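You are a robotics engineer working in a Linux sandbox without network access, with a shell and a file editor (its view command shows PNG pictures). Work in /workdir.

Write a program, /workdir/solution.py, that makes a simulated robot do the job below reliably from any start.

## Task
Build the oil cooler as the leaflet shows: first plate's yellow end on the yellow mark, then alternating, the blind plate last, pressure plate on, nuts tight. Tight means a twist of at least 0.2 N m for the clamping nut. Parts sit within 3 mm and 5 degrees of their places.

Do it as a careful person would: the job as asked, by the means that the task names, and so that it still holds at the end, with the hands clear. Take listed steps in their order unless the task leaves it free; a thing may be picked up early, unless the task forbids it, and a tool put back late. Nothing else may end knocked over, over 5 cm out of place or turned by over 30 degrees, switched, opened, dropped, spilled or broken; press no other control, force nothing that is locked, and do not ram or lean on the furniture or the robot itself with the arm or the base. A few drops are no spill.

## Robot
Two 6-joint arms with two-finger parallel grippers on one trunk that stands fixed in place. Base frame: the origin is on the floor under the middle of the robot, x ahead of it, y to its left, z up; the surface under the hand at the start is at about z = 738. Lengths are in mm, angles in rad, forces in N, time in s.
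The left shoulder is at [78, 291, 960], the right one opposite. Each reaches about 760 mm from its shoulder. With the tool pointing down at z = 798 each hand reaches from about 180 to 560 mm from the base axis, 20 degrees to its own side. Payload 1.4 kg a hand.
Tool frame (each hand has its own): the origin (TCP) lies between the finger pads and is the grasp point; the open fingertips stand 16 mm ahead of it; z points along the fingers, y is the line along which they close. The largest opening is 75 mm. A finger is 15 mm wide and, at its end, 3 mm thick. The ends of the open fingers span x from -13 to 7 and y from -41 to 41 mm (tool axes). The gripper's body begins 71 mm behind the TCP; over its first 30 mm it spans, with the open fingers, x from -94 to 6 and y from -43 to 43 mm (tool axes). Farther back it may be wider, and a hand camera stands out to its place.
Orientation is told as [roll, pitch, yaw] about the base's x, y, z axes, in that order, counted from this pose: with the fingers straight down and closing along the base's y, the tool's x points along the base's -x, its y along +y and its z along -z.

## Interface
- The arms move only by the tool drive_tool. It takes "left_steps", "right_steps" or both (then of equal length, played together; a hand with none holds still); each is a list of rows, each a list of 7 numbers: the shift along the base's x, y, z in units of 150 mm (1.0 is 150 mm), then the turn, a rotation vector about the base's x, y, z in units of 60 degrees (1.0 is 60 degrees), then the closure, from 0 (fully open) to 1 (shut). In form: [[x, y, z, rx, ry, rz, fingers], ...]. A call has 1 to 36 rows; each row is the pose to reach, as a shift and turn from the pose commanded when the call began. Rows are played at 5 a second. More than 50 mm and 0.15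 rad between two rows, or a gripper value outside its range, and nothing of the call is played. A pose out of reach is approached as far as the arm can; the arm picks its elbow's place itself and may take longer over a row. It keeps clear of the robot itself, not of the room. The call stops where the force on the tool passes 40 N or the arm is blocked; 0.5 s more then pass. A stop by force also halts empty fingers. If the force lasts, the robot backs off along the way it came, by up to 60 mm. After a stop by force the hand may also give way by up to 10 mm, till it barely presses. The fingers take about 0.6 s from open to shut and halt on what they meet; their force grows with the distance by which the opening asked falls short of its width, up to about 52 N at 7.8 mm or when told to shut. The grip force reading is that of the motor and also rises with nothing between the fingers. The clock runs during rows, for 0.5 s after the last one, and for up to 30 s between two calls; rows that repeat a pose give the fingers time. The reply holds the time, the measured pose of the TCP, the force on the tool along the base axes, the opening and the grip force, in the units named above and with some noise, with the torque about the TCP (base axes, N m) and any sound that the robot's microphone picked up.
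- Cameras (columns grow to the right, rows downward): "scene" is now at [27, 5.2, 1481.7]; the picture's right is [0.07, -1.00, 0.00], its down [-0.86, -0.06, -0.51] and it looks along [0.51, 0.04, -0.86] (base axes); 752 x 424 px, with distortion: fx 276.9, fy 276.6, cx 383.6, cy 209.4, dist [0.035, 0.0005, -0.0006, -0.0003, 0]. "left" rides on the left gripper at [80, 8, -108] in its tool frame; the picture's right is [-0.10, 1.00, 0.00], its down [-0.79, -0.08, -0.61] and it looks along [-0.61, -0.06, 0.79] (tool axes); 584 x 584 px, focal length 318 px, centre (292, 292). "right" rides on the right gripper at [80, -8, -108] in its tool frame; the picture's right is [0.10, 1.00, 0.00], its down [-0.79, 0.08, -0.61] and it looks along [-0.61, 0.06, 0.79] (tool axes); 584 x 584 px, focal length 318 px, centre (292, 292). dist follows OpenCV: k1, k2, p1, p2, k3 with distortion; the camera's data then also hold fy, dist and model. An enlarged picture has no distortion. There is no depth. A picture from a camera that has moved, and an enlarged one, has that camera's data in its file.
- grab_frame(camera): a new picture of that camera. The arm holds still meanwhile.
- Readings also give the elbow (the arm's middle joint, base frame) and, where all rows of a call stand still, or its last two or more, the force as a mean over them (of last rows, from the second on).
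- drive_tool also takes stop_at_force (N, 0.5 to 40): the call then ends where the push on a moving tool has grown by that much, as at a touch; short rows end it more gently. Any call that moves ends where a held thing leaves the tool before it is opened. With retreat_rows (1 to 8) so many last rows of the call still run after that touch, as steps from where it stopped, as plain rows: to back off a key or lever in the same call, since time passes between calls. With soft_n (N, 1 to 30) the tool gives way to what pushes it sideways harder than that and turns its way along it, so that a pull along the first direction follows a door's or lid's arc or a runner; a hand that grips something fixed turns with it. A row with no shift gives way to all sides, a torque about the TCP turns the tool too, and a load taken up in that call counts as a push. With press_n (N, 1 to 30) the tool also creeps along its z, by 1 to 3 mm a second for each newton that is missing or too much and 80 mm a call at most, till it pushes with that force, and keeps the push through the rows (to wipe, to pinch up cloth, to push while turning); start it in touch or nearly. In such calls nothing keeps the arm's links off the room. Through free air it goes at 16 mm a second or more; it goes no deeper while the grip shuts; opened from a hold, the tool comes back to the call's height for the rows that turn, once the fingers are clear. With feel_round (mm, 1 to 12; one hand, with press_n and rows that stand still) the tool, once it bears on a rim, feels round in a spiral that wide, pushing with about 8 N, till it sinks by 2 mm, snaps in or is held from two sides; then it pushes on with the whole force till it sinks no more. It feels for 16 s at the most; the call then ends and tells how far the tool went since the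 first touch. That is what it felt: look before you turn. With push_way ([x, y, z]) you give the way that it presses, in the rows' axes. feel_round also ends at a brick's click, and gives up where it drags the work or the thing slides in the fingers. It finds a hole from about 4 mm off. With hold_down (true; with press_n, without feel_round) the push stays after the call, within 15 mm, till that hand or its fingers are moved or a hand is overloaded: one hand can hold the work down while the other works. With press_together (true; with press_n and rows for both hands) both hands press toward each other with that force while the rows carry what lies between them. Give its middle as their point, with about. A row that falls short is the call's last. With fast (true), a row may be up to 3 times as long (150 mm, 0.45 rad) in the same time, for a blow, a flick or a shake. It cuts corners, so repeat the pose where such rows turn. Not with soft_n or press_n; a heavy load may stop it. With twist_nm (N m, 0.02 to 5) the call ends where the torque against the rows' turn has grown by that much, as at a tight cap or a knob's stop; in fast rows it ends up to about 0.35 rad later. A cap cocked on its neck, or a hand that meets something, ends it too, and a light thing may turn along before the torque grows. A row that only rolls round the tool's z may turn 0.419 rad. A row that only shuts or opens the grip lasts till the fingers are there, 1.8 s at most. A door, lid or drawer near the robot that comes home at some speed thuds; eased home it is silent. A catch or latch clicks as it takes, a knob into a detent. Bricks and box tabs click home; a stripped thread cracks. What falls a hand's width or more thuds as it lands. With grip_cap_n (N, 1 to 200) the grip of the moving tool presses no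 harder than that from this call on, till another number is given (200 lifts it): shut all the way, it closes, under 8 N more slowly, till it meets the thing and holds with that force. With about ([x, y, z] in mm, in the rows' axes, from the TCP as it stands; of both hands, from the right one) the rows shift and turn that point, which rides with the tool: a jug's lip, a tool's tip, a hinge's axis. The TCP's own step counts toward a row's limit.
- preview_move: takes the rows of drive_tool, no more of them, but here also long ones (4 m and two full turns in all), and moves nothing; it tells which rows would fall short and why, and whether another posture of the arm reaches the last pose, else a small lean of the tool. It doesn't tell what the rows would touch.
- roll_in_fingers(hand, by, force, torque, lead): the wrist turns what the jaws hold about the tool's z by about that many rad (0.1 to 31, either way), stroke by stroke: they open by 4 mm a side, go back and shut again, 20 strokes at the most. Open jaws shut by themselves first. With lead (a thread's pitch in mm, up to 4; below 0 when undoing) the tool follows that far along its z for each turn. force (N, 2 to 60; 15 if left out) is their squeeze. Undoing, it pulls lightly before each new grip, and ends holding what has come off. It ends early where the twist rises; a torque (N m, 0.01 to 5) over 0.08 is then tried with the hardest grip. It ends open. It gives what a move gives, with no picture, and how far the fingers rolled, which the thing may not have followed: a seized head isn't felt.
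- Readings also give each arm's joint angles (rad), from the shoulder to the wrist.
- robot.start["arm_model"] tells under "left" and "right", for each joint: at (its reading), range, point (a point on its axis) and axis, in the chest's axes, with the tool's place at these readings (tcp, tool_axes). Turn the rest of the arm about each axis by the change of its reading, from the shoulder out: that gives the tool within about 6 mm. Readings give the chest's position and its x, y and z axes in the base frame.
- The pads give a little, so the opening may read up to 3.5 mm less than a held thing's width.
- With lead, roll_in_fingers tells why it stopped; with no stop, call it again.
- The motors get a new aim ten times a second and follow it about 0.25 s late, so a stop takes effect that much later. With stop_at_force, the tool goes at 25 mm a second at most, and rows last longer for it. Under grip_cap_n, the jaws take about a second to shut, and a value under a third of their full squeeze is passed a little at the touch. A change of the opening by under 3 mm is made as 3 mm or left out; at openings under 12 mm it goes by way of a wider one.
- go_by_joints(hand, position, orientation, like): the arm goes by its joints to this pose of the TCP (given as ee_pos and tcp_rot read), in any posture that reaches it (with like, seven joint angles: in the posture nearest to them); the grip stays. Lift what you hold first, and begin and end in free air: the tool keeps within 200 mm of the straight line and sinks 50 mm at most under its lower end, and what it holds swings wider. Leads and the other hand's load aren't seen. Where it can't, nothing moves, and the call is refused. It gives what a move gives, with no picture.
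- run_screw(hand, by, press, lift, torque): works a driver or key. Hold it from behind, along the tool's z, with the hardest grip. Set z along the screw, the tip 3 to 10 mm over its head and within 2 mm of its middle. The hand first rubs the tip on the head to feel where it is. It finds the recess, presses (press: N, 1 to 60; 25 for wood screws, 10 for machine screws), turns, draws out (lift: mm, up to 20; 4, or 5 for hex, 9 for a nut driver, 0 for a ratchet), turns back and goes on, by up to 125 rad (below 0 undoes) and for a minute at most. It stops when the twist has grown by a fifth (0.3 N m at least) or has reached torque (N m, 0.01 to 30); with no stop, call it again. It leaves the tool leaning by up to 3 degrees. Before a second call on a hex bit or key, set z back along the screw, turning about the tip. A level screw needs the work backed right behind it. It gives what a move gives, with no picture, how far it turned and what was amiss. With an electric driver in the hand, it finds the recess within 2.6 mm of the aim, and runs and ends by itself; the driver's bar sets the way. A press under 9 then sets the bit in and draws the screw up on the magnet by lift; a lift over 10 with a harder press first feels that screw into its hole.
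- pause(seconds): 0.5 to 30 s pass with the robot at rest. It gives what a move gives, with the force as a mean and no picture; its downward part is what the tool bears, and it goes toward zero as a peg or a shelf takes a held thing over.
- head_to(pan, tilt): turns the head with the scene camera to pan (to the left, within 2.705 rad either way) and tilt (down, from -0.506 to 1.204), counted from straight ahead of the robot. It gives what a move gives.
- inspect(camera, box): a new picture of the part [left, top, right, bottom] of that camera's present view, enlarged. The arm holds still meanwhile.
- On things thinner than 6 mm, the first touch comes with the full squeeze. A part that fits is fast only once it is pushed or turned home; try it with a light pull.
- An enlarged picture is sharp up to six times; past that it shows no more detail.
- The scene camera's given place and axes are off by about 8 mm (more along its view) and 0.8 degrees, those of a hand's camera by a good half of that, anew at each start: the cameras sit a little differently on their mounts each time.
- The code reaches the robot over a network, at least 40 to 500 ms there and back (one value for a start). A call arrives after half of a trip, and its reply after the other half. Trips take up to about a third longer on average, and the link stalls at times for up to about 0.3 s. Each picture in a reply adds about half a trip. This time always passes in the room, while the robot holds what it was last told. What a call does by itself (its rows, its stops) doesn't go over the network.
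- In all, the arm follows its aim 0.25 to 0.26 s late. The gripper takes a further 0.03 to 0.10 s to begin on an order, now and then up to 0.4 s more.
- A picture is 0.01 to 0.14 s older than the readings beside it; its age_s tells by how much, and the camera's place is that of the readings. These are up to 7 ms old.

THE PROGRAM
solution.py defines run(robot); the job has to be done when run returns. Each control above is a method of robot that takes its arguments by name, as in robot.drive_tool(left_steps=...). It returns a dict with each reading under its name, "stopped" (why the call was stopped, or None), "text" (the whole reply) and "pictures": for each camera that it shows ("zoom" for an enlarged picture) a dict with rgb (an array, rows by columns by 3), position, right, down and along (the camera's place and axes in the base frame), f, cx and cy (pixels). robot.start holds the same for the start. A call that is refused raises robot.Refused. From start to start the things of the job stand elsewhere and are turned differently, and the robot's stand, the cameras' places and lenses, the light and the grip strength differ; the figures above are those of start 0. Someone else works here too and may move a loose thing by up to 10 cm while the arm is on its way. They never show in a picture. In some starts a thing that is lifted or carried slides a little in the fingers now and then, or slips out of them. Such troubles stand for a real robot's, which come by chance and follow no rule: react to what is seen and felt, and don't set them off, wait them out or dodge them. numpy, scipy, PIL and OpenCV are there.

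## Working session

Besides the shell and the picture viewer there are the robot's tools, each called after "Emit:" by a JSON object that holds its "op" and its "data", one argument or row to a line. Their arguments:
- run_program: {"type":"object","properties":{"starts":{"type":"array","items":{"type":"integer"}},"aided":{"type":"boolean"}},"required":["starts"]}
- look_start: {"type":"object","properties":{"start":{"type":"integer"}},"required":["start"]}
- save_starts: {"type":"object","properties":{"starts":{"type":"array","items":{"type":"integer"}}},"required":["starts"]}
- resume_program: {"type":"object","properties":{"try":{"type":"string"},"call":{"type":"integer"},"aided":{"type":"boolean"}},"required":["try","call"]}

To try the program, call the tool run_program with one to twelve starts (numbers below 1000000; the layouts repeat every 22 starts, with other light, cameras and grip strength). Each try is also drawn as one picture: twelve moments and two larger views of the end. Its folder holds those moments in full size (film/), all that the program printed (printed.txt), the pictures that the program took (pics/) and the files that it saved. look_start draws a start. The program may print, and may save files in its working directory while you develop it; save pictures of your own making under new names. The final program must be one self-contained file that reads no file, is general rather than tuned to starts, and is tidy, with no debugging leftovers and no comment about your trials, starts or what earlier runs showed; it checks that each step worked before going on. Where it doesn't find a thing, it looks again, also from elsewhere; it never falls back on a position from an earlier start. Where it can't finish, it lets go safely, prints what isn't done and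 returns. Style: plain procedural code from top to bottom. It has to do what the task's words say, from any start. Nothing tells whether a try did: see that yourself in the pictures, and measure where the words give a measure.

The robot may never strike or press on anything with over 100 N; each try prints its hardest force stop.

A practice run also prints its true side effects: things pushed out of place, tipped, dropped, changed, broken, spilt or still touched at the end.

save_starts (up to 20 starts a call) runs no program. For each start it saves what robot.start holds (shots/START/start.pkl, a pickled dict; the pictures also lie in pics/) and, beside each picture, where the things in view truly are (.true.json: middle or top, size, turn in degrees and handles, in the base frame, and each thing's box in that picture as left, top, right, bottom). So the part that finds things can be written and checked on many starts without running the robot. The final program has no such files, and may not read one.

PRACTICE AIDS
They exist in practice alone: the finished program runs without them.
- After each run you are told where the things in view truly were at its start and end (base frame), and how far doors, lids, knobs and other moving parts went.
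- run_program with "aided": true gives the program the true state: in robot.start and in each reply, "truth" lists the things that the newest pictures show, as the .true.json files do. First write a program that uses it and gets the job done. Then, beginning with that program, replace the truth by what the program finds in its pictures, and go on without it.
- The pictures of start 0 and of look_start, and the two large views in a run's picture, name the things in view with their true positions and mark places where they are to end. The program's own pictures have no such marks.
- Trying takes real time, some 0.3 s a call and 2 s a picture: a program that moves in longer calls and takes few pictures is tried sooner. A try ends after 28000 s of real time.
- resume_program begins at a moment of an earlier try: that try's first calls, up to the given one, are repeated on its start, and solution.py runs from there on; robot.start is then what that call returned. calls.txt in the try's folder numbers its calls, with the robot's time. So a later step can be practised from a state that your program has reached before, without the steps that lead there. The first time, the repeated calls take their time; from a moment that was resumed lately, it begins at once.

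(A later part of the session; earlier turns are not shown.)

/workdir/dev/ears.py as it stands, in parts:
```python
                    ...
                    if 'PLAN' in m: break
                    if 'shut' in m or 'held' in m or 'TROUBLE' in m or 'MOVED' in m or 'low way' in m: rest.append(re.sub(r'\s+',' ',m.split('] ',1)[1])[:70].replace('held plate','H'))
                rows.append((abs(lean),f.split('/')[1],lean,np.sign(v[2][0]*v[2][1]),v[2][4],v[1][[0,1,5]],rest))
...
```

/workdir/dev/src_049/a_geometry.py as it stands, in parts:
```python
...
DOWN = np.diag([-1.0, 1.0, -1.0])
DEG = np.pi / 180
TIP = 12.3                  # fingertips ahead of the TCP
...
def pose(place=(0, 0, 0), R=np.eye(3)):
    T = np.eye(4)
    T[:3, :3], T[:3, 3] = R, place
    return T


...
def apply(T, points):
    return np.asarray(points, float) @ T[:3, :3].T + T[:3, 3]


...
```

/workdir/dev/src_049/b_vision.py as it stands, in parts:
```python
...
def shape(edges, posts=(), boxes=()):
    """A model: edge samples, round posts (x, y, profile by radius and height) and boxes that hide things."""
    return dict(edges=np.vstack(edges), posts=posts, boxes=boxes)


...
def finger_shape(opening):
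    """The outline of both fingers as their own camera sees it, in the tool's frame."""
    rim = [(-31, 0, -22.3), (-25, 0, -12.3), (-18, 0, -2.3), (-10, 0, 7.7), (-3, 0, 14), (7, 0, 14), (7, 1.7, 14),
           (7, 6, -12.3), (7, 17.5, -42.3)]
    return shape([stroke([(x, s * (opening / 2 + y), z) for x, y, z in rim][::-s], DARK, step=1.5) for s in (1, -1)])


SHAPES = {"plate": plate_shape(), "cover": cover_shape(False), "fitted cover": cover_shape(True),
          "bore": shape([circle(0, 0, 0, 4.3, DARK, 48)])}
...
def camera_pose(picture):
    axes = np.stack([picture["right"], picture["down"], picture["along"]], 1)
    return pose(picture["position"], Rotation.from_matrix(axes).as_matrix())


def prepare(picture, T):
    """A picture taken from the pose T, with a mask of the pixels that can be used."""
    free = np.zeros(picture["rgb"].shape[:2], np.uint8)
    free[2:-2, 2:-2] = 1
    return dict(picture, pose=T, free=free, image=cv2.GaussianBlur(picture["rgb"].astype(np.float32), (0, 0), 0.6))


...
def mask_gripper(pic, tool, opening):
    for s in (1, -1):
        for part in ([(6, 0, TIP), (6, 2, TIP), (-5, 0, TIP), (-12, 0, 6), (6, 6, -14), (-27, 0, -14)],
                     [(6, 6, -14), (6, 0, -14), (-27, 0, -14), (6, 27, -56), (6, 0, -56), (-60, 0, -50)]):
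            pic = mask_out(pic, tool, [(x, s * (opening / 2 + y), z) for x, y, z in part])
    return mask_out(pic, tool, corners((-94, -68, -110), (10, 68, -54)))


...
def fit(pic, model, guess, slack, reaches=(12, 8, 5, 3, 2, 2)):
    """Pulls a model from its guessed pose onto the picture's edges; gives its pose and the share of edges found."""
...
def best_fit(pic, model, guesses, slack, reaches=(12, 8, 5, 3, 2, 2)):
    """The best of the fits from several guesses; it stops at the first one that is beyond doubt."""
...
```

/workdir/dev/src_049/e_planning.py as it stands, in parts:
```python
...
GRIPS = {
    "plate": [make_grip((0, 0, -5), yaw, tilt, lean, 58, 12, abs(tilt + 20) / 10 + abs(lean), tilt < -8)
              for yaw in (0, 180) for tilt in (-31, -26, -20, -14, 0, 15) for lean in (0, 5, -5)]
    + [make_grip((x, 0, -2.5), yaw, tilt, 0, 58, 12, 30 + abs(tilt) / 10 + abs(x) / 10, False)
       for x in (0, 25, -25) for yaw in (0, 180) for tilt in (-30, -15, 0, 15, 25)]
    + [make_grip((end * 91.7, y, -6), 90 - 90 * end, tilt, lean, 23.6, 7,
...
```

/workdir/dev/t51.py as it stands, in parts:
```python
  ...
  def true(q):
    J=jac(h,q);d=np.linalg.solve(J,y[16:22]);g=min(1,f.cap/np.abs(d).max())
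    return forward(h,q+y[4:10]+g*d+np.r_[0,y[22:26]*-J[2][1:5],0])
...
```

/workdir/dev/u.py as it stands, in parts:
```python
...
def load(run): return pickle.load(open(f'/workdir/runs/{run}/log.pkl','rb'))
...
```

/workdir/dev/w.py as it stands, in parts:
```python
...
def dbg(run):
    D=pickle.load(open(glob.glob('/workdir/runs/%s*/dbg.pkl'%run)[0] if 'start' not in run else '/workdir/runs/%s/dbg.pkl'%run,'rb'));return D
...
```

```bash
cd /workdir; sed -i "s/m.split('\] ',1)\[1\]/m.split('] ',1)[-1]/" dev/ears.py; python dev/ears.py '04[0-9]' 13 | cut -c1-260
```

```text
041 203   14 -1  19 [ 654. -212.   97.] shut 22.20 22.90 | H [ 0.96 -0.34 0.32 0.49 0.54 -0.57] 0.92 22.20 | low way True | H [ 0.05 -0.07 -0.2 -0.03 0.17 -0.08] 0.96 22.20
041 210  -14 -1 -19 [643.  65.  98.] shut 22.00 22.90 | H [-0.24 -1.11 -0.6 -0.18 0.13 0.52] 0.93 22.00 | low way True | H [ 0.01 0.14 -0.09 -0.38 0.01 -0.08] 0.93 22.00
045  12  -14 -1 -19 [643.  65.  98.] TROUBLE the fingers did not get down beside the plate (((524.00, 66.00
047  12  -14 -1 -19 [643.  65.  98.] shut 22.20 22.90 | H [ 0.7 -0.29 -0.85 -0.16 -0.26 -0.07] 0.93 22.20 | low way True | H [ 0.02 0.12 0.09 -0.15 0.25 -0.07] 0.94 22.20
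047 313   14 -1  19 [ 654. -211.   97.] shut 22.30 22.90 | H [ 1.22 -0.2 -1.14 -0. 0.54 -0.61] 0.91 22.30 | low way True | H [ 0.12 0.19 -0.02 -0.15 0.04 0.03] 0.94 22.30
041 204   14 -1  10 [ 646. -167.   98.] shut 22.10 22.90 | H [ 1.57 0.32 0.63 0.36 -0.07 -1.03] 0.99 22.10 | low way True | H [ 0.12 -0.02 -0.17 -0.14 0.18 -0.09] 0.99 22.10
041 208   14 -1  10 [ 643. -110.   97.] shut 22.30 22.90 | H [ 0.34 0.03 -0.51 0.37 0.26 -0.44] 0.96 22.30 | low way True | H [-0.15 -0.27 -0.56 -0.12 0.28 -0.06] 0.99 22.30
048 402   14 -1  10 [ 647. -167.   98.] shut 22.20 22.90 | H [ 0.91 -0.58 0.84 -0.17 -0.46 0.49] 0.95 22.20 | low way True | H [-0.17 -0.55 -0.62 0.03 0.28 -0.26] 0.97 22.20
048 406   14 -1  10 [ 643. -109.   97.] shut 22.40 22.90 | H [ 0.4 -0.85 0.63 0.27 0.19 0. ] 0.98 22.40 | low way True | H [-0.12 -0.39 -0.61 -0.13 0.33 -0.19] 0.99 22.40
041 203  -16  1 -10 [656.  43.  88.] shut 22.20 22.69 | H [-0.58 -0.13 0.24 -0.02 -0.13 -0.43] 0.94 22.20 | low way True | H [ 0.02 -0.12 -0.15 0.24 -0.09 0.08] 0.94 22.20
041 207   16 -1  10 [ 656. -188.   91.] shut 22.10 22.69 | H [-0.74 0.28 -0.36 0.5 0.42 -1.07] 0.97 22.10 | low way True | H [-0.07 -0.01 -0.22 -0.23 0.05 0.03] 1.00 22.10
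045 327  -16  1  10 [646. 137.  84.] shut 22.20 22.69 | H [ 0.11 0.4 -0.13 0.08 -0.06 0.12] 0.92 22.20 | low way True | H [-0. -0.06 -0.36 0.21 -0.18 0.05] 0.94 22.20
045 349  -16  1  10 [645. 137.  84.] shut 22.10 22.69 | H [ 0.86 -0.4 0.8 -0.08 0.34 0.28] 0.91 22.10 | low way True | H [ 0.25 -0.05 -0.4 -0.15 0.07 -0.13] 0.91 22.10
047 313  -16  1 -10 [656.  43.  88.] shut 22.30 22.69 | H [-0.64 -1.54 0.86 -0.52 0.28 0.33] 0.94 22.00 | low way True | stopped in row 7 (left hand): the held thing left the tool; the comman | TROUBLE the left arm was stopped: stopped in row 7 (left hand): th
047 327  -16  1  10 [646. 137.  84.] shut 22.20 22.69 | H [-0.13 1.61 0.56 0.01 0.4 -1.08] 0.86 22.20 | low way True | H [ 0.23 -0.44 -0.48 0.21 -0.1 0.24] 0.94 22.10
047 349  -16  1  10 [645. 137.  84.] shut 22.10 22.69 | H [-0.75 -0.26 0.88 -0.18 0.09 -0.62] 0.92 22.10 | low way True | H [ 0.2 -0.06 -0.33 -0.04 0.03 -0.06] 0.94 22.10
048 405   16 -1  10 [ 655. -188.   91.] shut 22.10 22.69 | H [ 0.09 0.33 0.01 0.15 0.07 -0.04] 0.99 22.10 | low way True | H [-0.17 -0.38 -0.58 -0.15 0.21 -0.15] 0.98 22.10
045 327   16 -1  19 [671. 343.  80.] shut 22.30 22.69 | H [ 0.42 0.91 -0.21 -0.37 0.01 0.34] 0.97 22.30 | low way True | H [ 0.24 0.03 0.07 -0.04 0.13 -0.09] 0.97 22.30
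045 349   16 -1  19 [670. 343.  80.] shut 22.40 22.69 | H [ 0.46 -0.27 0.28 -0.49 -0.16 0.24] 0.97 22.40 | low way True | H [ 0.34 0.04 0.21 0.11 0.08 -0.14] 0.96 22.40
047 327   16 -1  19 [670. 343.  80.] shut 22.30 22.69 | H [ 0.09 0.57 0.32 -0.49 -0.09 0.6 ] 0.97 22.30 | low way True | H [ 0.48 0.03 0.09 -0.04 0.25 -0.2 ] 0.91 22.30
047 349   16 -1  19 [670. 343.  80.] shut 22.10 22.69 | H [ 0.79 -0.26 0.53 -0.32 -0.35 -0.98] 1.00 22.10 | low way True | H [ 0.2 0.03 0.05 -0.05 0.06 -0.07] 0.97 22.10
047 331  -18  1  19 [668. 246.  86.] shut 22.30 22.44 | H [-0.66 -0.2 -0.19 0.13 -0.37 0.34] 0.91 22.10 | low way True | H [-0.04 0.07 -0.06 0.02 -0.03 -0.04] 0.91 22.10
047 353  -18  1  19 [670. 246.  85.] shut 22.10 22.44 | H [ 0.22 0.18 -0.63 1.04 -0.54 0.63] 0.89 22.10 | low way True | H [ 0.04 0.16 -0.19 -0.04 -0.06 -0.13] 0.91 22.10
048 397  -18  1  19 [668. 246.  86.] shut 22.10 22.44 | H [-0.92 -0.36 -0.34 0.2 -0.3 -0.64] 0.92 22.10 | low way True | H [ 0.15 -0.05 -0.15 -0.12 -0. 0.01] 0.92 22.10
041 205   18 -1  19 [ 682. -225.   95.] shut 22.20 22.44 | H [-0.32 0.02 -1. -0.07 0.64 -0.96] 0.93 22.20 | low way True | H [-0.17 0.03 -0.32 0.11 0.06 0.11] 0.92 22.20
048 403   18 -1  19 [ 682. -225.   95.] shut 22.00 22.44 | H [ 1.26 0.15 -0.98 0.08 0.7 -0.03] 0.94 22.00 | low way True | H [-0.05 -0.19 -0.34 -0.09 0.18 -0.15] 0.94 22.00
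041 204  -18  1   0 [645.  69.  83.] shut 21.90 22.44 | H [-0.05 0.14 -0.19 -0.05 -0.17 -0.16] 0.92 21.90 | low way True | H [-0.04 0.13 -0.18 -0.09 -0.15 -0.1 ] 0.93 21.90
048 402  -18  1   0 [645.  69.  84.] shut 22.00 22.44 | H [-0.35 0.78 -0.18 -0. -0.01 -0.08] 0.94 22.00 | low way True | H [-0.14 0.06 0.2 0.42 -0.02 0.04] 0.92 22.00
041 200   18 -1  10 [ 651. -108.  101.] shut 22.10 22.44 | H [-0.48 -0.03 -0.11 -0.01 0.23 -0.12] 0.97 22.10 | low way True | H [ 0.04 -0.18 -0.18 0.04 0.15 -0.16] 0.97 22.10
045 332   18 -1  10 [ 650. -109.  101.] shut 22.10 22.44 | H [-0.18 -0.55 -0.02 0.23 0.35 -0.69] 0.97 22.10 | low way True | H [ 0.06 -0.01 -0.15 -0.01 0.11 -0.02] 0.98 22.10
047 332   18 -1  10 [ 651. -109.  101.] shut 22.10 22.44 | H [-0.32 0.61 -0.78 -0. -0. -0.6 ] 0.97 22.10 | low way True | H [-0.14 0.03 -0.14 -0.12 -0.06 0.11] 0.96 22.10
048 398   18 -1  10 [ 651. -109.  101.] shut 22.10 22.44 | H [ 0.05 0.14 -0.77 -0.14 0.31 -0.58] 0.98 22.10 | low way True | H [ 0.02 -0.09 -0.21 0.01 0.11 -0.06] 0.98 22.10
041 205  -20  1   0 [657.  39.  84.] shut 21.80 22.18 | H [ 1.66 -0.98 -0.02 -0.09 0.29 0.47] 0.92 21.80 | low way True | H [-0.04 0.09 0.01 0.23 0.01 -0.06] 0.91 21.80
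048 403  -20  1   0 [657.  39.  84.] shut 22.00 22.18 | H [ 0.22 0.04 -0.16 0.04 0.2 0.25] 0.92 22.00 | low way True | H [-0.01 -0.03 -0.22 0.18 -0.14 0.02] 0.88 22.00
(array([ 9,  7,  6, 10, 23, 21,  9,  9, 12, 11,  2,  0]), array([-1,  1,  3,  5,  7,  9, 11, 13, 15, 17, 19, 21, 23]))
```

```bash
cd /workdir; cat runs/050_start502/notes.txt; ls runs/050_start502 runs/050_start502/pics; cat runs/049_start502/printed.txt | head -20; sed -n 345,392p runs/049_start502/calls.txt | cut -c1-220
```

```text
[c2 p1 340s] start (646.50, 207.00, 769.10) (-0.33, 0.17, 1.36) 30.90 0.10 (-5.20, 0.30, 0.60) (0.00, -0.06, -0.03) None ((blind plate, (652.00, 114.00, 763.00), -102.00, 0), (plate rest, (657.00, 114.00, 754.00), -97.00, 0))
[c5 p3 343s] shut (647.70, 207.20, 769.30) (-0.33, 0.17, 1.36) 22.10 51.00 (-5.00, 0.10, 1.20) (-0.04, -0.05, 0.00) None ((blind plate, (653.00, 114.00, 763.00), -99.00, 0), (plate rest, (656.00, 114.00, 754.00), -97.00, 0))
[c8 p5 347s] lift (649.40, 206.60, 785.80) (-0.33, 0.17, 1.36) 15.80 17.00 (-1.20, 1.30, 2.80) (0.03, 0.08, 0.03) None ((blind plate, (629.00, 126.00, 822.00), -112.00, 70))
[c8 p5 347s] END 605.40
runs/050_start502:
calls.txt
dbg.pkl
film
film.png
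notes.txt
pics
printed.txt
solution.py

runs/050_start502/pics:
429_left.json
429_left.png
430_zoom.json
430_zoom.png
432_left.json
432_left.png
433_zoom.json
433_zoom.png
435_left.json
435_left.png
436_zoom.json
436_zoom.png
Looking again: the fingers did not close on the plate.
Looking again: the plate has left the fingers.
Looking again: no plate was found that a hand can get at.
Looking again: no plate was found that a hand can get at.
Looking again: no plate was found that a hand can get at.
Looking again: no plate was found that a hand can get at.
Looking again: no plate was found that a hand can get at.
Looking again: no plate was found that a hand can get at.
Looking again: no plate was found that a hand can get at.
Looking again: no plate was found that a hand can get at.
Looking again: no plate was found that a hand can get at.
Stopped: the step failed ten times. Not done: the blind plate, the pressure plate, nut 1, nut 2, nut 3, nut 4, tightening the nuts.
345 546.2 s grab_frame
346 547.9 s drive_tool
347 548.9 s drive_tool
348 549.2 s grab_frame
349 550.4 s drive_tool
350 551.4 s drive_tool
351 552.8 s drive_tool
352 553.8 s drive_tool
353 555.7 s drive_tool
354 557.1 s drive_tool
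355 557.4 s grab_frame
356 565.0 s drive_tool
357 565.3 s grab_frame
358 566.9 s drive_tool
359 568.1 s drive_tool
360 569.2 s drive_tool
361 570.2 s drive_tool
362 571.3 s drive_tool
363 572.3 s drive_tool
364 573.4 s drive_tool
365 574.4 s drive_tool
366 576.2 s drive_tool
367 576.5 s grab_frame
368 578.1 s drive_tool
369 579.7 s drive_tool
370 581.5 s drive_tool
371 582.9 s drive_tool
372 583.1 s grab_frame
373 591.0 s drive_tool
374 591.3 s grab_frame
375 592.7 s drive_tool
376 593.0 s grab_frame
377 594.2 s drive_tool
378 595.2 s drive_tool
379 596.4 s drive_tool
380 597.4 s drive_tool
381 598.8 s drive_tool
382 599.8 s drive_tool
383 600.8 s drive_tool
384 602.2 s drive_tool
385 603.6 s drive_tool
386 604.9 s pause
387 606.3 s drive_tool
388 608.7 s drive_tool
389 613.5 s drive_tool
390 614.5 s go_by_joints
391 614.8 s inspect
392 615.2 s inspect
```

```bash
cd /workdir; python - <<'E'
import cv2,numpy as np
d='runs/050_start502/pics/'
a=[cv2.imread(d+f'{i}_left.png') for i in (429,432,435)]
b=[cv2.imread(d+f'{i}_zoom.png') for i in (430,433,436)]
b=[cv2.resize(x,(584,int(584*x.shape[0]/x.shape[1]))) for x in b]
cv2.imwrite('dev/a.png',np.vstack([np.hstack(a),np.hstack(b)]))
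E
python - <<'E'
import json,glob
f=sorted(glob.glob('/workdir/shots/0/pics/*.true.json'))
for t in json.load(open([x for x in f if 'scene' in x][0]))['things'] if isinstance(json.load(open(f[0])),dict) else json.load(open([x for x in f if 'scene' in x][0])):
    print({k:v for k,v in t.items() if k!='box'})
E
```

```text
{'name': 'channel plate', 'centre': [369.0, 332.0, 753.0], 'size': [190.0, 58.0, 4.0], 'yaw': -91.0, 'tilt': 0, 'foot_top_z': [751.0, 755.0]}
{'name': 'channel plate', 'centre': [457.0, 331.0, 753.0], 'size': [190.0, 58.0, 4.0], 'yaw': -91.0, 'tilt': 0, 'foot_top_z': [751.0, 755.0]}
{'name': 'channel plate', 'centre': [545.0, 330.0, 753.0], 'size': [190.0, 58.0, 4.0], 'yaw': -91.0, 'tilt': 0, 'foot_top_z': [751.0, 755.0]}
{'name': 'channel plate', 'centre': [633.0, 328.0, 753.0], 'size': [190.0, 58.0, 4.0], 'yaw': -91.0, 'tilt': 0, 'foot_top_z': [751.0, 755.0]}
{'name': 'channel plate', 'centre': [344.0, -184.0, 753.0], 'size': [190.0, 58.0, 4.0], 'yaw': -87.0, 'tilt': 0, 'foot_top_z': [751.0, 755.0]}
{'name': 'channel plate', 'centre': [432.0, -180.0, 753.0], 'size': [190.0, 58.0, 4.0], 'yaw': -87.0, 'tilt': 0, 'foot_top_z': [751.0, 755.0]}
{'name': 'channel plate', 'centre': [519.0, -176.0, 753.0], 'size': [190.0, 58.0, 4.0], 'yaw': -87.0, 'tilt': 0, 'foot_top_z': [751.0, 755.0]}
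{'name': 'channel plate', 'centre': [607.0, -172.0, 753.0], 'size': [190.0, 58.0, 4.0], 'yaw': -87.0, 'tilt': 0, 'foot_top_z': [751.0, 755.0]}
{'name': 'blind plate', 'centre': [615.0, 84.0, 753.0], 'size': [190.0, 58.0, 4.0], 'yaw': -89.0, 'tilt': 0, 'foot_top_z': [751.0, 755.0]}
{'name': 'pressure plate', 'centre': [360.0, 57.0, 754.0], 'size': [214.0, 96.0, 34.0], 'yaw': -89.0, 'tilt': 0, 'foot_top_z': [737.0, 771.0]}
{'name': 'clamping nut', 'centre': [455.0, 468.0, 745.0], 'size': [26.0, 26.0, 16.0], 'yaw': -85.0, 'tilt': 0, 'foot_top_z': [737.0, 753.0]}
{'name': 'clamping nut', 'centre': [505.0, 474.0, 745.0], 'size': [26.0, 26.0, 16.0], 'yaw': -92.0, 'tilt': 0, 'foot_top_z': [737.0, 753.0]}
{'name': 'clamping nut', 'centre': [509.0, -356.0, 745.0], 'size': [26.0, 26.0, 16.0], 'yaw': -89.0, 'tilt': 0, 'foot_top_z': [737.0, 753.0]}
{'name': 'clamping nut', 'centre': [584.0, -313.0, 745.0], 'size': [26.0, 26.0, 16.0], 'yaw': -110.0, 'tilt': 0, 'foot_top_z': [737.0, 753.0]}
{'name': 'distance tube', 'centre': [452.0, -403.0, 820.0], 'size': [16.0, 16.0, 100.0], 'yaw': -90.0, 'tilt': 0, 'foot_top_z': [769.0, 870.0]}
{'name': 'drive shaft', 'centre': [453.0, -461.0, 824.0], 'size': [24.0, 24.0, 161.0], 'yaw': -90.0, 'tilt': 0, 'foot_top_z': [743.0, 904.0]}
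```

View /workdir/dev/a.png

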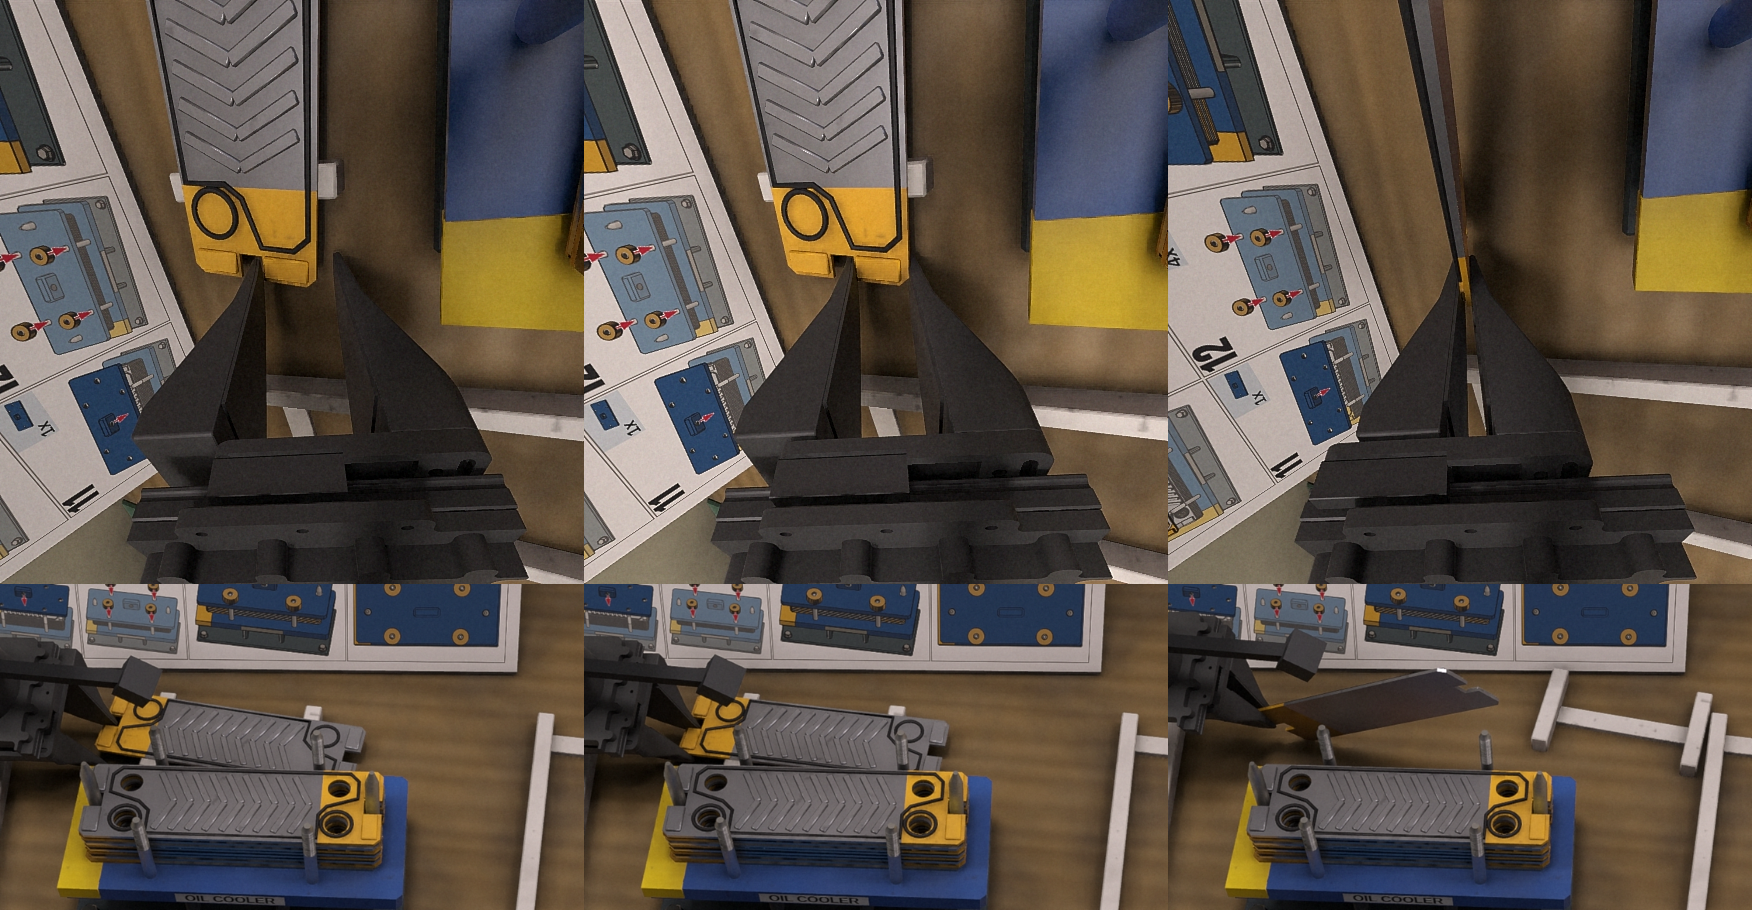

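```bash
cd /workdir; python - <<'E'
import json,glob
f=glob.glob('/workdir/shots/18/pics/*scene*.true.json')[0]
for t in json.load(open(f)):
    if 'blind' in t['name'] or 'rest' in t['name'] or 'base' in t['name']: print({k:v for k,v in t.items() if k!='box'})
E
ls runs/049_start502/pics | sed -n 205,240p | tr '\n' ' '; cat runs/050_start502/pics/429_left.json; cat dev/rep.py
```

```text
356_zoom.json 356_zoom.png 357_zoom.json 357_zoom.png 358_zoom.json 358_zoom.png 359_zoom.json 359_zoom.png 361_zoom.json 361_zoom.png 362_zoom.json 362_zoom.png 363_zoom.json 363_zoom.png 365_left.json 365_left.png 367_left.json 367_left.png 374_left.json 374_left.png 376_left.json 376_left.png 383_left.json 383_left.png 385_left.json 385_left.png 387_left.json 387_left.png 390_left.json 390_left.png 397_left.json 397_left.png 400_left.json 400_left.png 410_left.json 410_left.png {"position": [594.0, 157.2, 880.3], "right": [-0.9135, 0.2411, -0.328], "down": [0.068, 0.8847, 0.461], "along": [0.4013, 0.3989, -0.8246], "f": 318.3, "cx": 292.0, "cy": 292.0, "age_s": 0.11}def rep(f,*pairs):
    f='/workdir/src/'+f if not f.startswith('/') else f
    s=open(f).read()
    for a,b in zip(pairs[::2],pairs[1::2]):
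        assert s.count(a)==1,(s.count(a),a)
        s=s.replace(a,b)
    open(f,'w').write(s)
def repdef(f,name,new):
    import re
    f='/workdir/src/'+f
    s=open(f).read()
    m=re.search(r'^def '+name+r'\(.*?(?=^\S|\Z)(?<=\n\n)',s,re.S|re.M);assert m,name
    old=m.group(0);tail=old[len(old.rstrip('\n')):]
    open(f,'w').write(s[:m.start()]+(new.strip('\n')+tail if new else '')+s[m.end():])Traceback (most recent call last):
  File "<stdin>", line 4, in <module>
TypeError: string indices must be integers, not 'str'
```

```bash
cd /workdir; cat src/d_looking.py; sed -n 1,120p src/b_vision.py
```

```text
# ---------------------------------------------------------------- looking and calibrating

def zoom_box(pic, place, width):
    """The part of a picture that shows so many mm around a place."""
    rows, cols = pic["rgb"].shape[:2]
    depth = apply(inv(pic["pose"]), place)[2]
    half = min(pic["f"] * width / depth, cols) / 2 * np.array([1, rows / cols])
    middle = np.clip(project(pic, pose(), place), half, [cols, rows] - half)
    return [int(round(edge)) for edge in (*(middle - half), *(middle + half))]


def fetch_picture(camera, box=None):
    robot = world["robot"]
    reply = robot.grab_frame(camera=camera) if box is None else robot.inspect(camera=camera, box=box)
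    return next(iter(reply["pictures"].values()))


def scene_picture(place, width):
    picture = fetch_picture("scene", zoom_box(world["scene"], place, width))
    return prepare(picture, world["scene"]["pose"])


def hand_picture(hand, box=None):
    arm = arms[hand]
    picture = fetch_picture(hand, box)
    keep_pose(hand, camera_pose(picture) @ inv(arm["given mount"]))
    tool = tool_pose(hand)
    return mask_gripper(prepare(picture, tool @ arm["mount"]), tool, arm["opening"])


def viewpoint(hand, place, R, distance, above=0.25):
    """The tool's pose with axes R from which its camera sees a place, so many rad above the picture's middle."""
    mount = arms[hand]["mount"]
    seen = apply(mount, distance * np.array([0, -np.sin(above), np.cos(above)]))
    return within_reach(hand, pose(place - R @ seen, R), place)


def find_base():
    """Finds the cooler's base with the head camera and levels that camera by it."""
    model = base_shape()
    for pan, tilt, higher in ((0.0, 1.0, 0), (0.25, 0.9, -30), (-0.25, 0.9, 30)):
        keep_readings(world["robot"].head_to(pan=pan, tilt=tilt))
        world["robot"].pause(seconds=0.5)
        picture = fetch_picture("scene")
        world["scene"] = prepare(picture, camera_pose(picture))
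        middle = pose([500, 0, 738 + BASE_HEIGHT + higher])
        pic = scene_picture(middle[:3, 3], 1100)
        guesses = search(pic, model, middle, (180, 400), np.arange(0, 360, 4) * DEG, 3, 2.5)
        rough, _ = best_fit(pic, model, guesses, (20, 20, 20, 0.02, 0.02, 0.1))
        pic = scene_picture(rough[:3, 3], 400)
        guesses = [along_sight(pic, levelled(rough), height) for height in (0, -15, 15)]
        base, quality = best_fit(pic, model, guesses, (20, 20, 20, 0.03, 0.03, 0.1))
        if quality > 0.72:
            world["base"], world["base in scene"] = levelled(base), inv(pic["pose"]) @ base
            return
    raise Trouble("the cooler's base was not found")


def measure_mount(hand):
    """Finds how the camera sits on the hand from the outline of the open fingers."""
    arm = arms[hand]
    pic = prepare(fetch_picture(hand), arm["given mount"])
    guesses = [pose(pic["pose"][:3, :3] @ [right, down, along])
               for down in (0, -6, 6) for right in (0, -6, 6) for along in (0, 12, -12, 25, -25, 40)]
    tool, quality = best_fit(pic, finger_shape(arm["opening"]), guesses, (6, 6, 8, 0.008, 0.008, 0.008),
                             (20, 12, 8, 5, 3, 2, 2))
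    note("fingers", hand, gap(pose(), tool), quality)  #dbg
    if quality > 0.72:
        arm["mount"] = inv(tool) @ arm["given mount"]
        arm["fingers"].append(inv(arm["mount"])[:3, 3])


def solve_calibration(views, first_base):
    """Fits the base's pose, the joints' offsets and the cameras' mounts to all views of the base."""
    def adopt(x):
        world["base"] = nudge(first_base, [*x[:3], 0, 0, x[3]])
        for arm, part in zip(arms.values(), x[4:].reshape(2, 12)):
            arm["offsets"], arm["mount"] = part[:6], nudge(arm["given mount"], part[6:])

    def misfit(x):
        adopt(x * spread)
        seen = [gap(world["base"], forward(hand, q + offsets_at(hand, q)) @ arms[hand]["mount"] @ base)
                / [0.8, 0.8, 0.5, 0.003, 0.003, 0.003] for hand, q, base in views]
        fingers = [apply(arm["mount"], tcp) / 0.2 for arm in arms.values() for tcp in arm["fingers"]]
        return np.concatenate([x] + seen + fingers)

    spread = np.array([15, 15, 15, 0.015] + ([0.02] * 3 + [0.05, 0.05, 0.03] + [5] * 3 + [0.01] * 3) * 2)
    result = least_squares(misfit, np.zeros(28))
    adopt(result.x * spread)
    note("calibration", np.abs(result.fun[28:]).max(), world["base"][:3, 3], [(a["offsets"] / DEG, gap(a["given mount"], a["mount"])[:3], [apply(a["mount"], t) for t in a["fingers"]]) for a in arms.values()])  #dbg
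    world["table"] = world["base"][2, 3] - BASE_HEIGHT
    world["scene"]["pose"] = world["base"] @ inv(world["base in scene"])


def calibrate():
    """Each hand looks at the base from several sides."""
    first_base, model, views = world["base"], base_shape(), []
    stations = [(-20, 10, 0, 330), (-30, -15, 0, 340), (-90, -10, 0, 310), (-120, -15, 30, 310), (-90, 0, 30, 340),
                (-60, -15, 15, 340), (60, 15, 30, 320), (30, 15, 30, 310)]
    for hand, s in SIDE.items():
        for yaw, tilt, pitch, distance in stations:
            base, R = world["base"], ry(-pitch * DEG) @ facing(s * yaw * DEG, tilt * DEG)
            travel(hand, viewpoint(hand, base[:3, 3], R, distance), base[2, 3] + 130)
            if len(arms[hand]["fingers"]) < 2:
                measure_mount(hand)
            pic = hand_picture(hand)
            guesses = itertools.chain([base], (T for height in (0, -20, 20, -40, 40) for T in search(
                pic, model, raised(base, height), (80, 80), np.arange(-12, 13, 2) * DEG, 1, 2.5)))
            seen, quality = best_fit(pic, model, guesses, (30, 30, 30, 0.1, 0.1, 0.1), (16, 12, 8, 8, 5, 3, 2, 2))
            note("view", hand, quality, gap(base, seen))  #dbg
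            if quality > 0.75:
                views.append((hand, readings(hand), inv(pic["pose"]) @ seen))
                solve_calibration(views, first_base)
        if sum(view[0] == hand for view in views) < 3:
            raise Trouble(f"the {hand} hand's camera did not find the base")
        park(hand)


def views_by_hand():
    """Each hand looks behind the cooler and over its own side of the table."""
    base, views = world["base"], []
    for hand, s in SIDE.items():
        for x, y, yaw, tilt, distance in ((100, 0, -80, 15, 320), (0, 330, 0, 10, 400)):
            middle = pose([base[0, 3] + x, base[1, 3] + s * y, world["table"]])
            goal = viewpoint(hand, middle[:3, 3], facing(s * yaw * DEG, tilt * DEG), distance)
            travel(hand, within_reach(hand, raised(goal, max(0, base[2, 3] + 110 - goal[2, 3]))), base[2, 3] + 130)
            views.append((middle, hand_picture(hand)))
        park(hand)
    return views


def is_on_cooler(pic, T):
    """Whether a plate or cover that was seen at T is one on the cooler; its distance may have been misjudged."""
    base, top = world["base"], world["top"][1][2, 3] if world["top"] else 0
    heights, half = (range(0, 80, 10), (110, 45)) if T[2, 3] > base[2, 3] - 10 else ([top], (20, 20))
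    return any(np.all(np.abs(gap(base, along_sight(pic, T, base[2, 3] + up - T[2, 3]))[:2]) < half) for up in heights)


def survey(by_hand=False):
    """Finds the loose parts with the head camera, and with the hands' too if asked; gives the pictures."""
    for hand in SIDE:
        park(hand)
    middles = [pose([500, world["base"][1, 3] + side, world["table"]]) for side in (0, 340, -340)]
    views = [(middle, scene_picture(middle[:3, 3], 780)) for middle in middles]
    views += views_by_hand() if by_hand else []
    world["parts"] = {"plate": [], "cover": [], "nut": []}
    for kind, height, turns, count in (("plate", PLATE_ON_RAILS, np.arange(0, 360, 5) * DEG, 10),
                                       ("cover", COVER_THICKNESS, np.arange(0, 180, 4) * DEG, 3)):
        seen = [(quality, T, pic) for middle, pic in views
                for T, quality in find_lying(pic, kind, raised(middle, height), (280, 340), turns, count)
                if quality > 0.7]
        for _, T, pic in sorted(seen, key=lambda sight: -sight[0]):
            known = any(norm(T[:3, 3] - part["pose"][:3, 3]) < 15 for part in world["parts"][kind])
            if not known and not is_on_cooler(pic, T):
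                world["parts"][kind].append(dict(pose=T, blind=kind == "plate" and is_blind(pic, T)))
    survey_nuts(views, by_hand)
    note("SURVEY", [(kind, [(p["pose"], p["blind"]) for p in parts]) for kind, parts in world["parts"].items()], world["studs taken"])  #dbg
    return [pic for _, pic in views]


def without_parts(pic, margin):
    """The picture without what the cooler and the known parts hide."""
    for to_block, half in obstacles():
        pic = mask_out(pic, inv(to_block), corners(-half - margin, half + margin))
    return pic


def nut_sightings(views, count):
    """Spots on the table or on the fitted cover where there may be a nut, the likeliest first."""
    floors = [(middle, (230, 220), pic, without_parts(pic, -2)) for middle, pic in views]
    if world["top"] and world["top"][0] == "cover":
        floors.insert(0, (raised(world["base"], COVER_TOP), (110, 55), views[0][1], views[0][1]))
    for finder, height in ((search_bores, NUT_HEIGHT), (search_brass, 10)):
        for floor, radius, pic, searched in floors:
            for T in finder(searched, raised(floor, height), radius, count):
                if not world["clutter"] or room_over(T[None, :3, 3], False)[0] <= RAIL_HEIGHT:
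                    yield raised(T, -height)[:3, 3], pic


def survey_nuts(views, thorough):
    """Looks closely at the sightings, at all of them or until the nuts are found, and notes which nuts are on studs."""
    nuts, world["studs taken"] = [], []
    for spot, pic in nut_sightings(views, 12 if thorough else 6):
        if any(norm(along_sight(pic, T, spot[2] + 12 - T[2, 3])[:2, 3] - spot[:2]) < 18 for T, _ in nuts):
            continue
        nut, sureness = identify_nut(scene_picture(spot, 380) if norm(pic["pose"][:3, 3] - spot) > 600 else pic, spot)
        note("sighting", spot, nut, sureness)  #dbg
        if sureness > (0.55 if thorough else 0.66) and all(norm((nut - T)[:3, 3]) > 8 for T, _ in nuts):
            nuts.append((nut, sureness))
        if sum(sureness > 0.72 for _, sureness in nuts) == len(STUDS) and not thorough:
            break
    for T, _ in sorted(nuts, key=lambda nut: -nut[1])[:len(STUDS)]:
        under = [stud for stud in STUDS if norm(gap(world["base"], T)[:2] - stud) < 11 and tilt_of(T) < 25 * DEG]
        world["studs taken"] += under
        if not under:
            world["parts"]["nut"].append(dict(pose=T, blind=False))


def map_clutter(pics):
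    """Notes how much room to leave over the plates' rails and over other bright things, such as racks and leaflets.

    There are two maps: one leaves a margin around these things, the other none."""
    def disc(cells):
        return cv2.getStructuringElement(cv2.MORPH_ELLIPSE, (cells, cells))

    middle, green = pose([500, world["base"][1, 3], world["table"] + 30]), 0
    for pic in pics:
        top, free = from_above(without_parts(pic, 6), middle, (320, 760), 2.0)
        green = np.maximum(green, top[..., 1] * free)
    bright = cv2.morphologyEx(np.uint8(green > 1.4 * np.median(green[green > 0])), cv2.MORPH_CLOSE, disc(15))
    cv2.drawContours(bright, cv2.findContours(bright, cv2.RETR_EXTERNAL, cv2.CHAIN_APPROX_NONE)[0], -1, 1, -1)
    bright = cv2.morphologyEx(bright, cv2.MORPH_OPEN, disc(19))
    heights = 175.0 * cv2.erode(bright, disc(11))
    for part, x in itertools.product(world["parts"]["plate"], (55, -55)):
        ends = (apply(inv(middle) @ part["pose"], [(x, -44, 0), (x, 44, 0)])[:, :2] + (320, 760)) / 2
        heights = np.maximum(heights, cv2.polylines(0 * heights, [np.int32(ends.round())], False, RAIL_HEIGHT, 8))
    maps = [np.float32(np.pad(np.maximum(heights, 40 * grow(bright, disc(7))), 1)) for grow in (cv2.dilate, cv2.erode)]
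    world["clutter"] = middle[:2, 3] - (322, 762), *maps
    cv2.imwrite("clutter.png", np.uint8(np.dstack([green, green, np.maximum(green, 255 * (heights > 0))])))  #dbg


def room_over(points, with_margin):
    """How high over the table a hand has to stay at these points."""
    corner, wide, tight = world["clutter"]
    return sample(wide if with_margin else tight, (points[None, :, :2] - corner) / 2)[0]


def begin(robot):
    world.update({"robot": robot, "top": None, "studs taken": [], "clutter": None})
    for hand in SIDE:
        arms[hand] = dict(offsets=np.zeros(6), bias=np.zeros(6), play=0.0, load=0.0, closure=0.0, fingers=[], grip=None,
                          failed=[])
    keep_readings(robot.start)
    for hand, arm in arms.items():
        arm["aim"], arm["view"] = arm["read"], robot.start["pictures"][hand]
        arm["given mount"] = arm["mount"] = inv(arm["read"]) @ camera_pose(arm["view"])


# ---------------------------------------------------------------- edge models of the parts

BLUE, YELLOW, LINE, DARK, ANY = range(5)    # what lies on the inner side of an edge


def stroke(points, kind, z=0.0, wall=0, step=4.0):
    """Samples along a polyline with its inside on the left: place, direction, kind, whether a wall drops from it."""
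    points = np.array([list(p) + [z] * (3 - len(p)) for p in points], float)
    rows = []
    for a, b in zip(points[:-1], points[1:]):
        n = max(1, int(norm(b - a) / step))
        rows += [[*(a + (b - a) * (i + 0.5) / n), *unit(b - a), kind, wall] for i in range(n)]
    return np.array(rows)


def circle(x, y, z, radius, kind, n=12, way=1, wall=0):
    angles = np.arange(n) * 2 * np.pi / n
    return np.array([[x + radius * c, y + radius * s, z, -s * way, c * way, 0, kind, wall]
                     for c, s in zip(np.cos(angles), np.sin(angles))])


def shape(edges, posts=(), boxes=()):
    """A model: edge samples, round posts (x, y, profile by radius and height) and boxes that hide things."""
    return dict(edges=np.vstack(edges), posts=posts, boxes=boxes)


def base_shape(top=None, with_top=True):
    """The cooler's base. A top part, given as (kind, pose), hides what is under it and may lend its own edges."""
    edges = [stroke([(84, 50), (-105, 50), (-110, 45), (-110, -45), (-105, -50), (84, -50)], BLUE, wall=1, step=5),
             stroke([(84, -50), (84, 50)], BLUE),
             stroke([(84, -50), (110, -50), (110, 50), (84, 50)], YELLOW, wall=1)]
    edges += [circle(x, y, PIN_HEIGHT, 1.5, ANY, 6) for x, y in PINS]
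    edges += [circle(x, y, STUD_HEIGHT, 2.15, ANY, 6) for x, y in STUDS]
    posts = [(x, y, [(4.4, 20), (4.4, 52), (1.5, PIN_HEIGHT)]) for x, y in PINS]
    posts += [(x, y, [(4, 25), (4, 53), (2.15, STUD_HEIGHT)]) for x, y in STUDS]
    if top is None:
        return shape(edges + [circle(x, y, 0, 7.2, BLUE, 10, -1) for x in (67, -67) for y in (14.5, -14.5)], posts)
    kind, T = top
    if with_top:
        own = SHAPES["fitted cover" if kind == "cover" else kind]["edges"]
        edges.append(np.c_[apply(T, own[:, :3]), own[:, 3:6] @ T[:3, :3].T, own[:, 6:]])
    (low, high), *handle = BODIES[kind]
    boxes = [((*low[:2], -1), (*high[:2], T[2, 3] - 1.5))] + [np.add(box, [0, 0, T[2, 3]]) for box in handle]
    boxes += [((x - 12, y - 12, 0), (x + 12, y + 12, STUD_HEIGHT + 5)) for x, y in world["studs taken"]]
    return shape(edges, posts, boxes)


def plate_shape():
    gasket = [(0, -26), (53.3, -26), (53.3, -8), (60.3, -1), (79.5, 6), (79.5, 20), (74, 26), (0, 26)]
    end = [(78, -29), (91, -29), (95, -25), (95, -5.4), (83.6, -5.4), (83.6, 5.4), (95, 5.4), (95, 25), (91, 29),
           (78, 29)]
    return shape([stroke(gasket, LINE, 0.8), stroke([(-x, y) for x, y in gasket], LINE, 0.8),
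                  circle(67, -14.5, 0.8, 9.7, LINE, 16), circle(-67, -14.5, 0.8, 9.7, LINE, 16),
                  stroke([(56, 24), (56, -3)], YELLOW), stroke([(56, -29)] + end + [(56, 29)], YELLOW, wall=1),
                  stroke([(-x, -y) for x, y in end], ANY, wall=1)])


def cover_shape(fitted):
    """The pressure plate. Once it is fitted, its holes are filled and its lower rim stands out."""
    rims = [s * np.array([(-103, -48), (103, -48), (107, -44), (107, 44), (103, 48)]) for s in (1, -1)]
    edges = [stroke(rim, BLUE, wall=1, step=5) for rim in rims]
    if fitted:
        return shape(edges + [stroke(1.001 * rim, ANY, -COVER_THICKNESS, step=5) for rim in rims])
    edges += [circle(x, y, 0, 4.85, BLUE, way=-1) for x, y in PINS]
    return shape(edges + [circle(x, y, 0, 4.4, BLUE, way=-1) for x, y in STUDS])


def nut_shape(pic, T):
    """A nut at T as this picture shows it: the outlines of its knurl and collar, and the face that is in view."""
    eye, edges = apply(inv(T), pic["pose"][:3, 3]), []
    for radius, end in ((KNURL_RADIUS, 0), (COLLAR_RADIUS, -NUT_HEIGHT)):
        rims = np.vstack([circle(0, 0, z, radius, ANY, int(3 * radius))[:, :3] for z in (end, -KNURL_HEIGHT)])
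        hull = cv2.convexHull(np.float32(project(pic, T, rims)), returnPoints=False).ravel()
        edges.append(stroke(rims[np.r_[hull, hull[0]]], ANY, step=2))
    if eye[2] > -KNURL_HEIGHT:
        collar = edges[1][:, :3]
        passing = collar - (eye - collar) * (KNURL_HEIGHT + collar[:, 2:]) / (eye - collar)[:, 2:]
        edges[1] = edges[1][norm(passing[:, :2], axis=1) > KNURL_RADIUS + 2]
    if abs(unit(eye)[2]) > 0.2:
        way, face, mouth = (1, 0, 0) if eye[2] > 0 else (-1, -KNURL_HEIGHT, 1 - NUT_HEIGHT)
        rim = circle(0, 0, face, KNURL_RADIUS, ANY, 38)
        edges += [rim[rim[:, :2] @ unit(eye[:2]) > 2], circle(0, 0, mouth, 4.2, DARK, 24, way)]
    return shape(edges)


def finger_shape(opening):
    """The outline of both fingers as their own camera sees it, in the tool's frame."""
    rim = [(-31, 0, -22.3), (-25, 0, -12.3), (-18, 0, -2.3), (-10, 0, 7.7), (-3, 0, 14), (7, 0, 14), (7, 1.7, 14),
           (7, 6, -12.3), (7, 17.5, -42.3)]
    return shape([stroke([(x, s * (opening / 2 + y), z) for x, y, z in rim][::-s], DARK, step=1.5) for s in (1, -1)])


SHAPES = {"plate": plate_shape(), "cover": cover_shape(False), "fitted cover": cover_shape(True),
          "bore": shape([circle(0, 0, 0, 4.3, DARK, 48)])}


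# ---------------------------------------------------------------- fitting models to pictures

def pixels(pic, points):
    """Where points, given in the camera's frame, lie in the picture."""
    return points[..., :2] / np.maximum(points[..., 2:], 1.0) * pic["f"] + [pic["cx"] - 0.5, pic["cy"] - 0.5]


def project(pic, T, points):
    return pixels(pic, apply(inv(pic["pose"]) @ T, points))


def sample(image, at):
    at = at.astype(np.float32)
    return cv2.remap(image, at[..., 0], at[..., 1], cv2.INTER_LINEAR, borderMode=cv2.BORDER_REPLICATE)


def camera_pose(picture):
    axes = np.stack([picture["right"], picture["down"], picture["along"]], 1)
    return pose(picture["position"], Rotation.from_matrix(axes).as_matrix())


def prepare(picture, T):
    """A picture taken from the pose T, with a mask of the pixels that can be used."""
```

```bash
cd /workdir; python - <<'E'
import json,glob
f=glob.glob('/workdir/shots/18/pics/*scene*.true.json')[0]
d=json.load(open(f))
for t in d['things']:
    if 'blind' in t['name'] or 'rest' in t['name'] or 'base' in t['name']: print({k:v for k,v in t.items() if k!='box'})
E
ls runs/049_start502/pics | grep png | awk -F_ '$1>395 && $1<440' | tr '\n' ' '
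```

```text
{'name': 'blind plate', 'centre': [657.0, 114.0, 763.0], 'size': [190.0, 58.0, 4.0], 'yaw': -98.0, 'tilt': 0, 'foot_top_z': [761.0, 765.0]}
397_left.png 400_left.png 410_left.png 415_left.png 417_left.png 419_left.png 435_zoom.png 436_zoom.png 437_zoom.png 438_zoom.png 439_zoom.png 
```

```bash
cd /workdir; python - <<'E'
import cv2,numpy as np
a=[cv2.imread(f'runs/049_start502/pics/{i}_left.png') for i in (417,419)]+[cv2.imread(f'runs/050_start502/pics/{i}_left.png') for i in (429,432)]
b=[cv2.resize(x[150:370,150:370],None,fx=2.2,fy=2.2,interpolation=cv2.INTER_CUBIC) for x in a]
cv2.imwrite('dev/a.png',np.hstack(b))
E
```

```text
(no output)
```

View /workdir/dev/a.png

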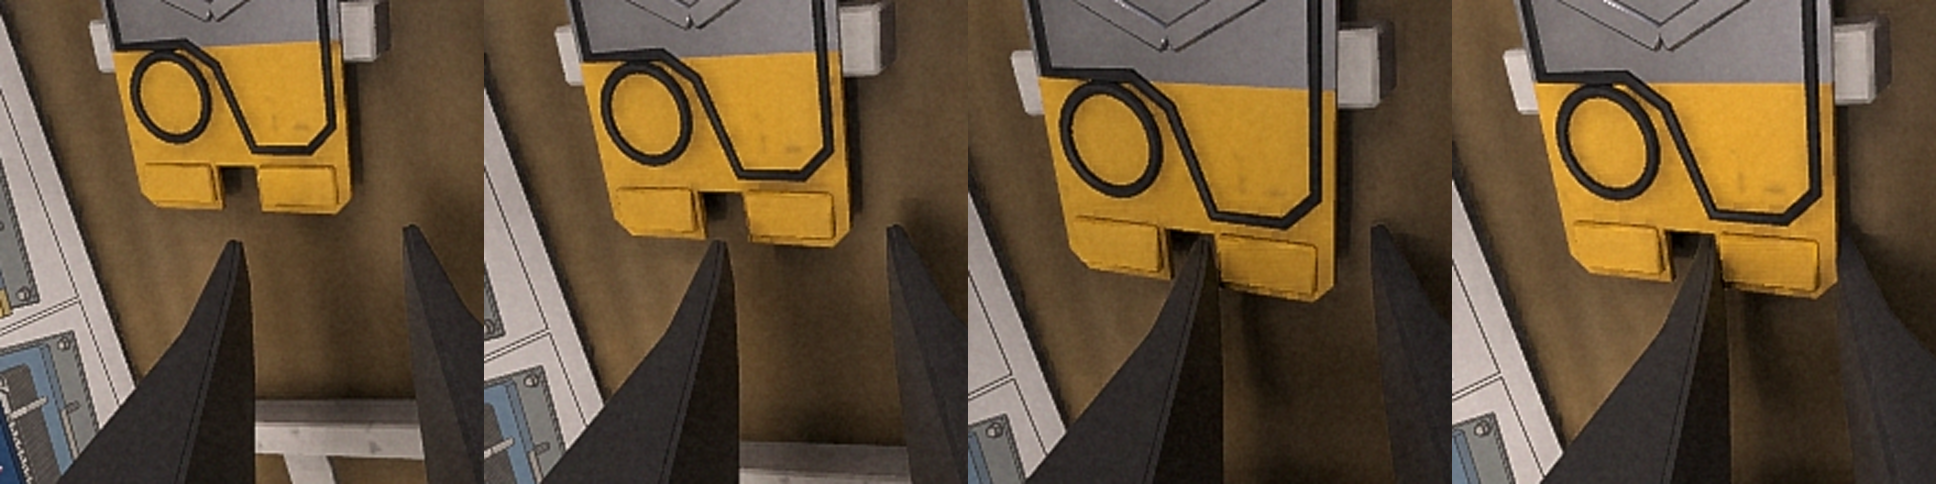

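```bash
cd /workdir/dev; cat > t60.py <<'E'
from w import *
import json
D=dbg('050_start502')
def P(path):
    j=json.load(open(path+'.json')); j['rgb']=cv2.imread(path+'.png')[...,::-1].copy(); return j
c=[x for x in D['calls'] if x[0]=='drive_tool'][0][2]
read=pose(c['left_ee_pos'],Rotation.from_euler('xyz',c['left_tcp_rot']).as_matrix()@DOWN)
p=P('/workdir/runs/050_start502/pics/432_left')
given=inv(read)@camera_pose(p)
f=sorted(glob.glob('/workdir/runs/049_start502/pics/*_left.png'))[1][:-4]
pic=prepare(P(f),given)
guesses=[pose(pic["pose"][:3, :3] @ [r,d,a]) for d in (0,-6,6) for r in (0,-6,6) for a in (0,12,-12,25,-25,40)]
tool,q=best_fit(pic,finger_shape(75),guesses,(6,6,8,.008,.008,.008),(20,12,8,5,3,2,2))
mount=inv(tool)@given; print(q)
for name,op in (('049_start502/pics/419_left',30.9),('050_start502/pics/429_left',30.9),('050_start502/pics/432_left',22.1)):
    p=P('/workdir/runs/'+name)
    pic=mask_gripper(prepare(p,mount),pose(),op)
    G=[g for g in GRIPS['plate'] if g['lean']>=18 and g['hold'][0,3]>80]
    gs=[inv(pose(h*g['up'])@g['hold']) for g in G for h in ((22,) if '419' in name else (0,))]
    T,q=max((fit(pic,SHAPES['plate'],g,(8,8,8,.1,.1,.1),(16,10,6,4,3,2,2)) for g in gs),key=lambda r:r[1])
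    H=inv(T)
    print(name,q,H[:3,3],Rotation.from_matrix(H[:3,:3]).as_euler('xyz')/DEG,'lean',np.degrees(np.arcsin(H[2,1])))
    print(apply(H,[(x,s*op/2,TIP) for s in (1,-1) for x in (6,-4)]))
E
python t60.py
```

```text
0.9256756901741028
049_start502/pics/419_left 0.9411764740943909 [95.2  27.84 22.38] [-159.46   -9.1   176.69] lean -20.268408038266703
[[87.19 38.47  6.6 ]
 [97.05 37.9   5.02]
 [87.24  9.49 17.31]
 [97.09  8.92 15.72]]
050_start502/pics/429_left 0.9285714030265808 [92.12 22.67  4.56] [-160.     -9.48 -179.4 ] lean -19.71497908424992
[[ 83.32  32.89 -11.06]
 [ 93.18  32.99 -12.71]
 [ 85.36   3.87  -0.64]
 [ 95.23   3.98  -2.29]]
050_start502/pics/432_left 0.936170220375061 [93.03 19.1   4.95] [-159.86   -9.01  178.21] lean -19.87655223636296
[[ 84.89  25.49  -9.27]
 [ 94.77  25.19 -10.84]
 [ 85.44   4.72  -1.76]
 [ 95.31   4.41  -3.32]]
```

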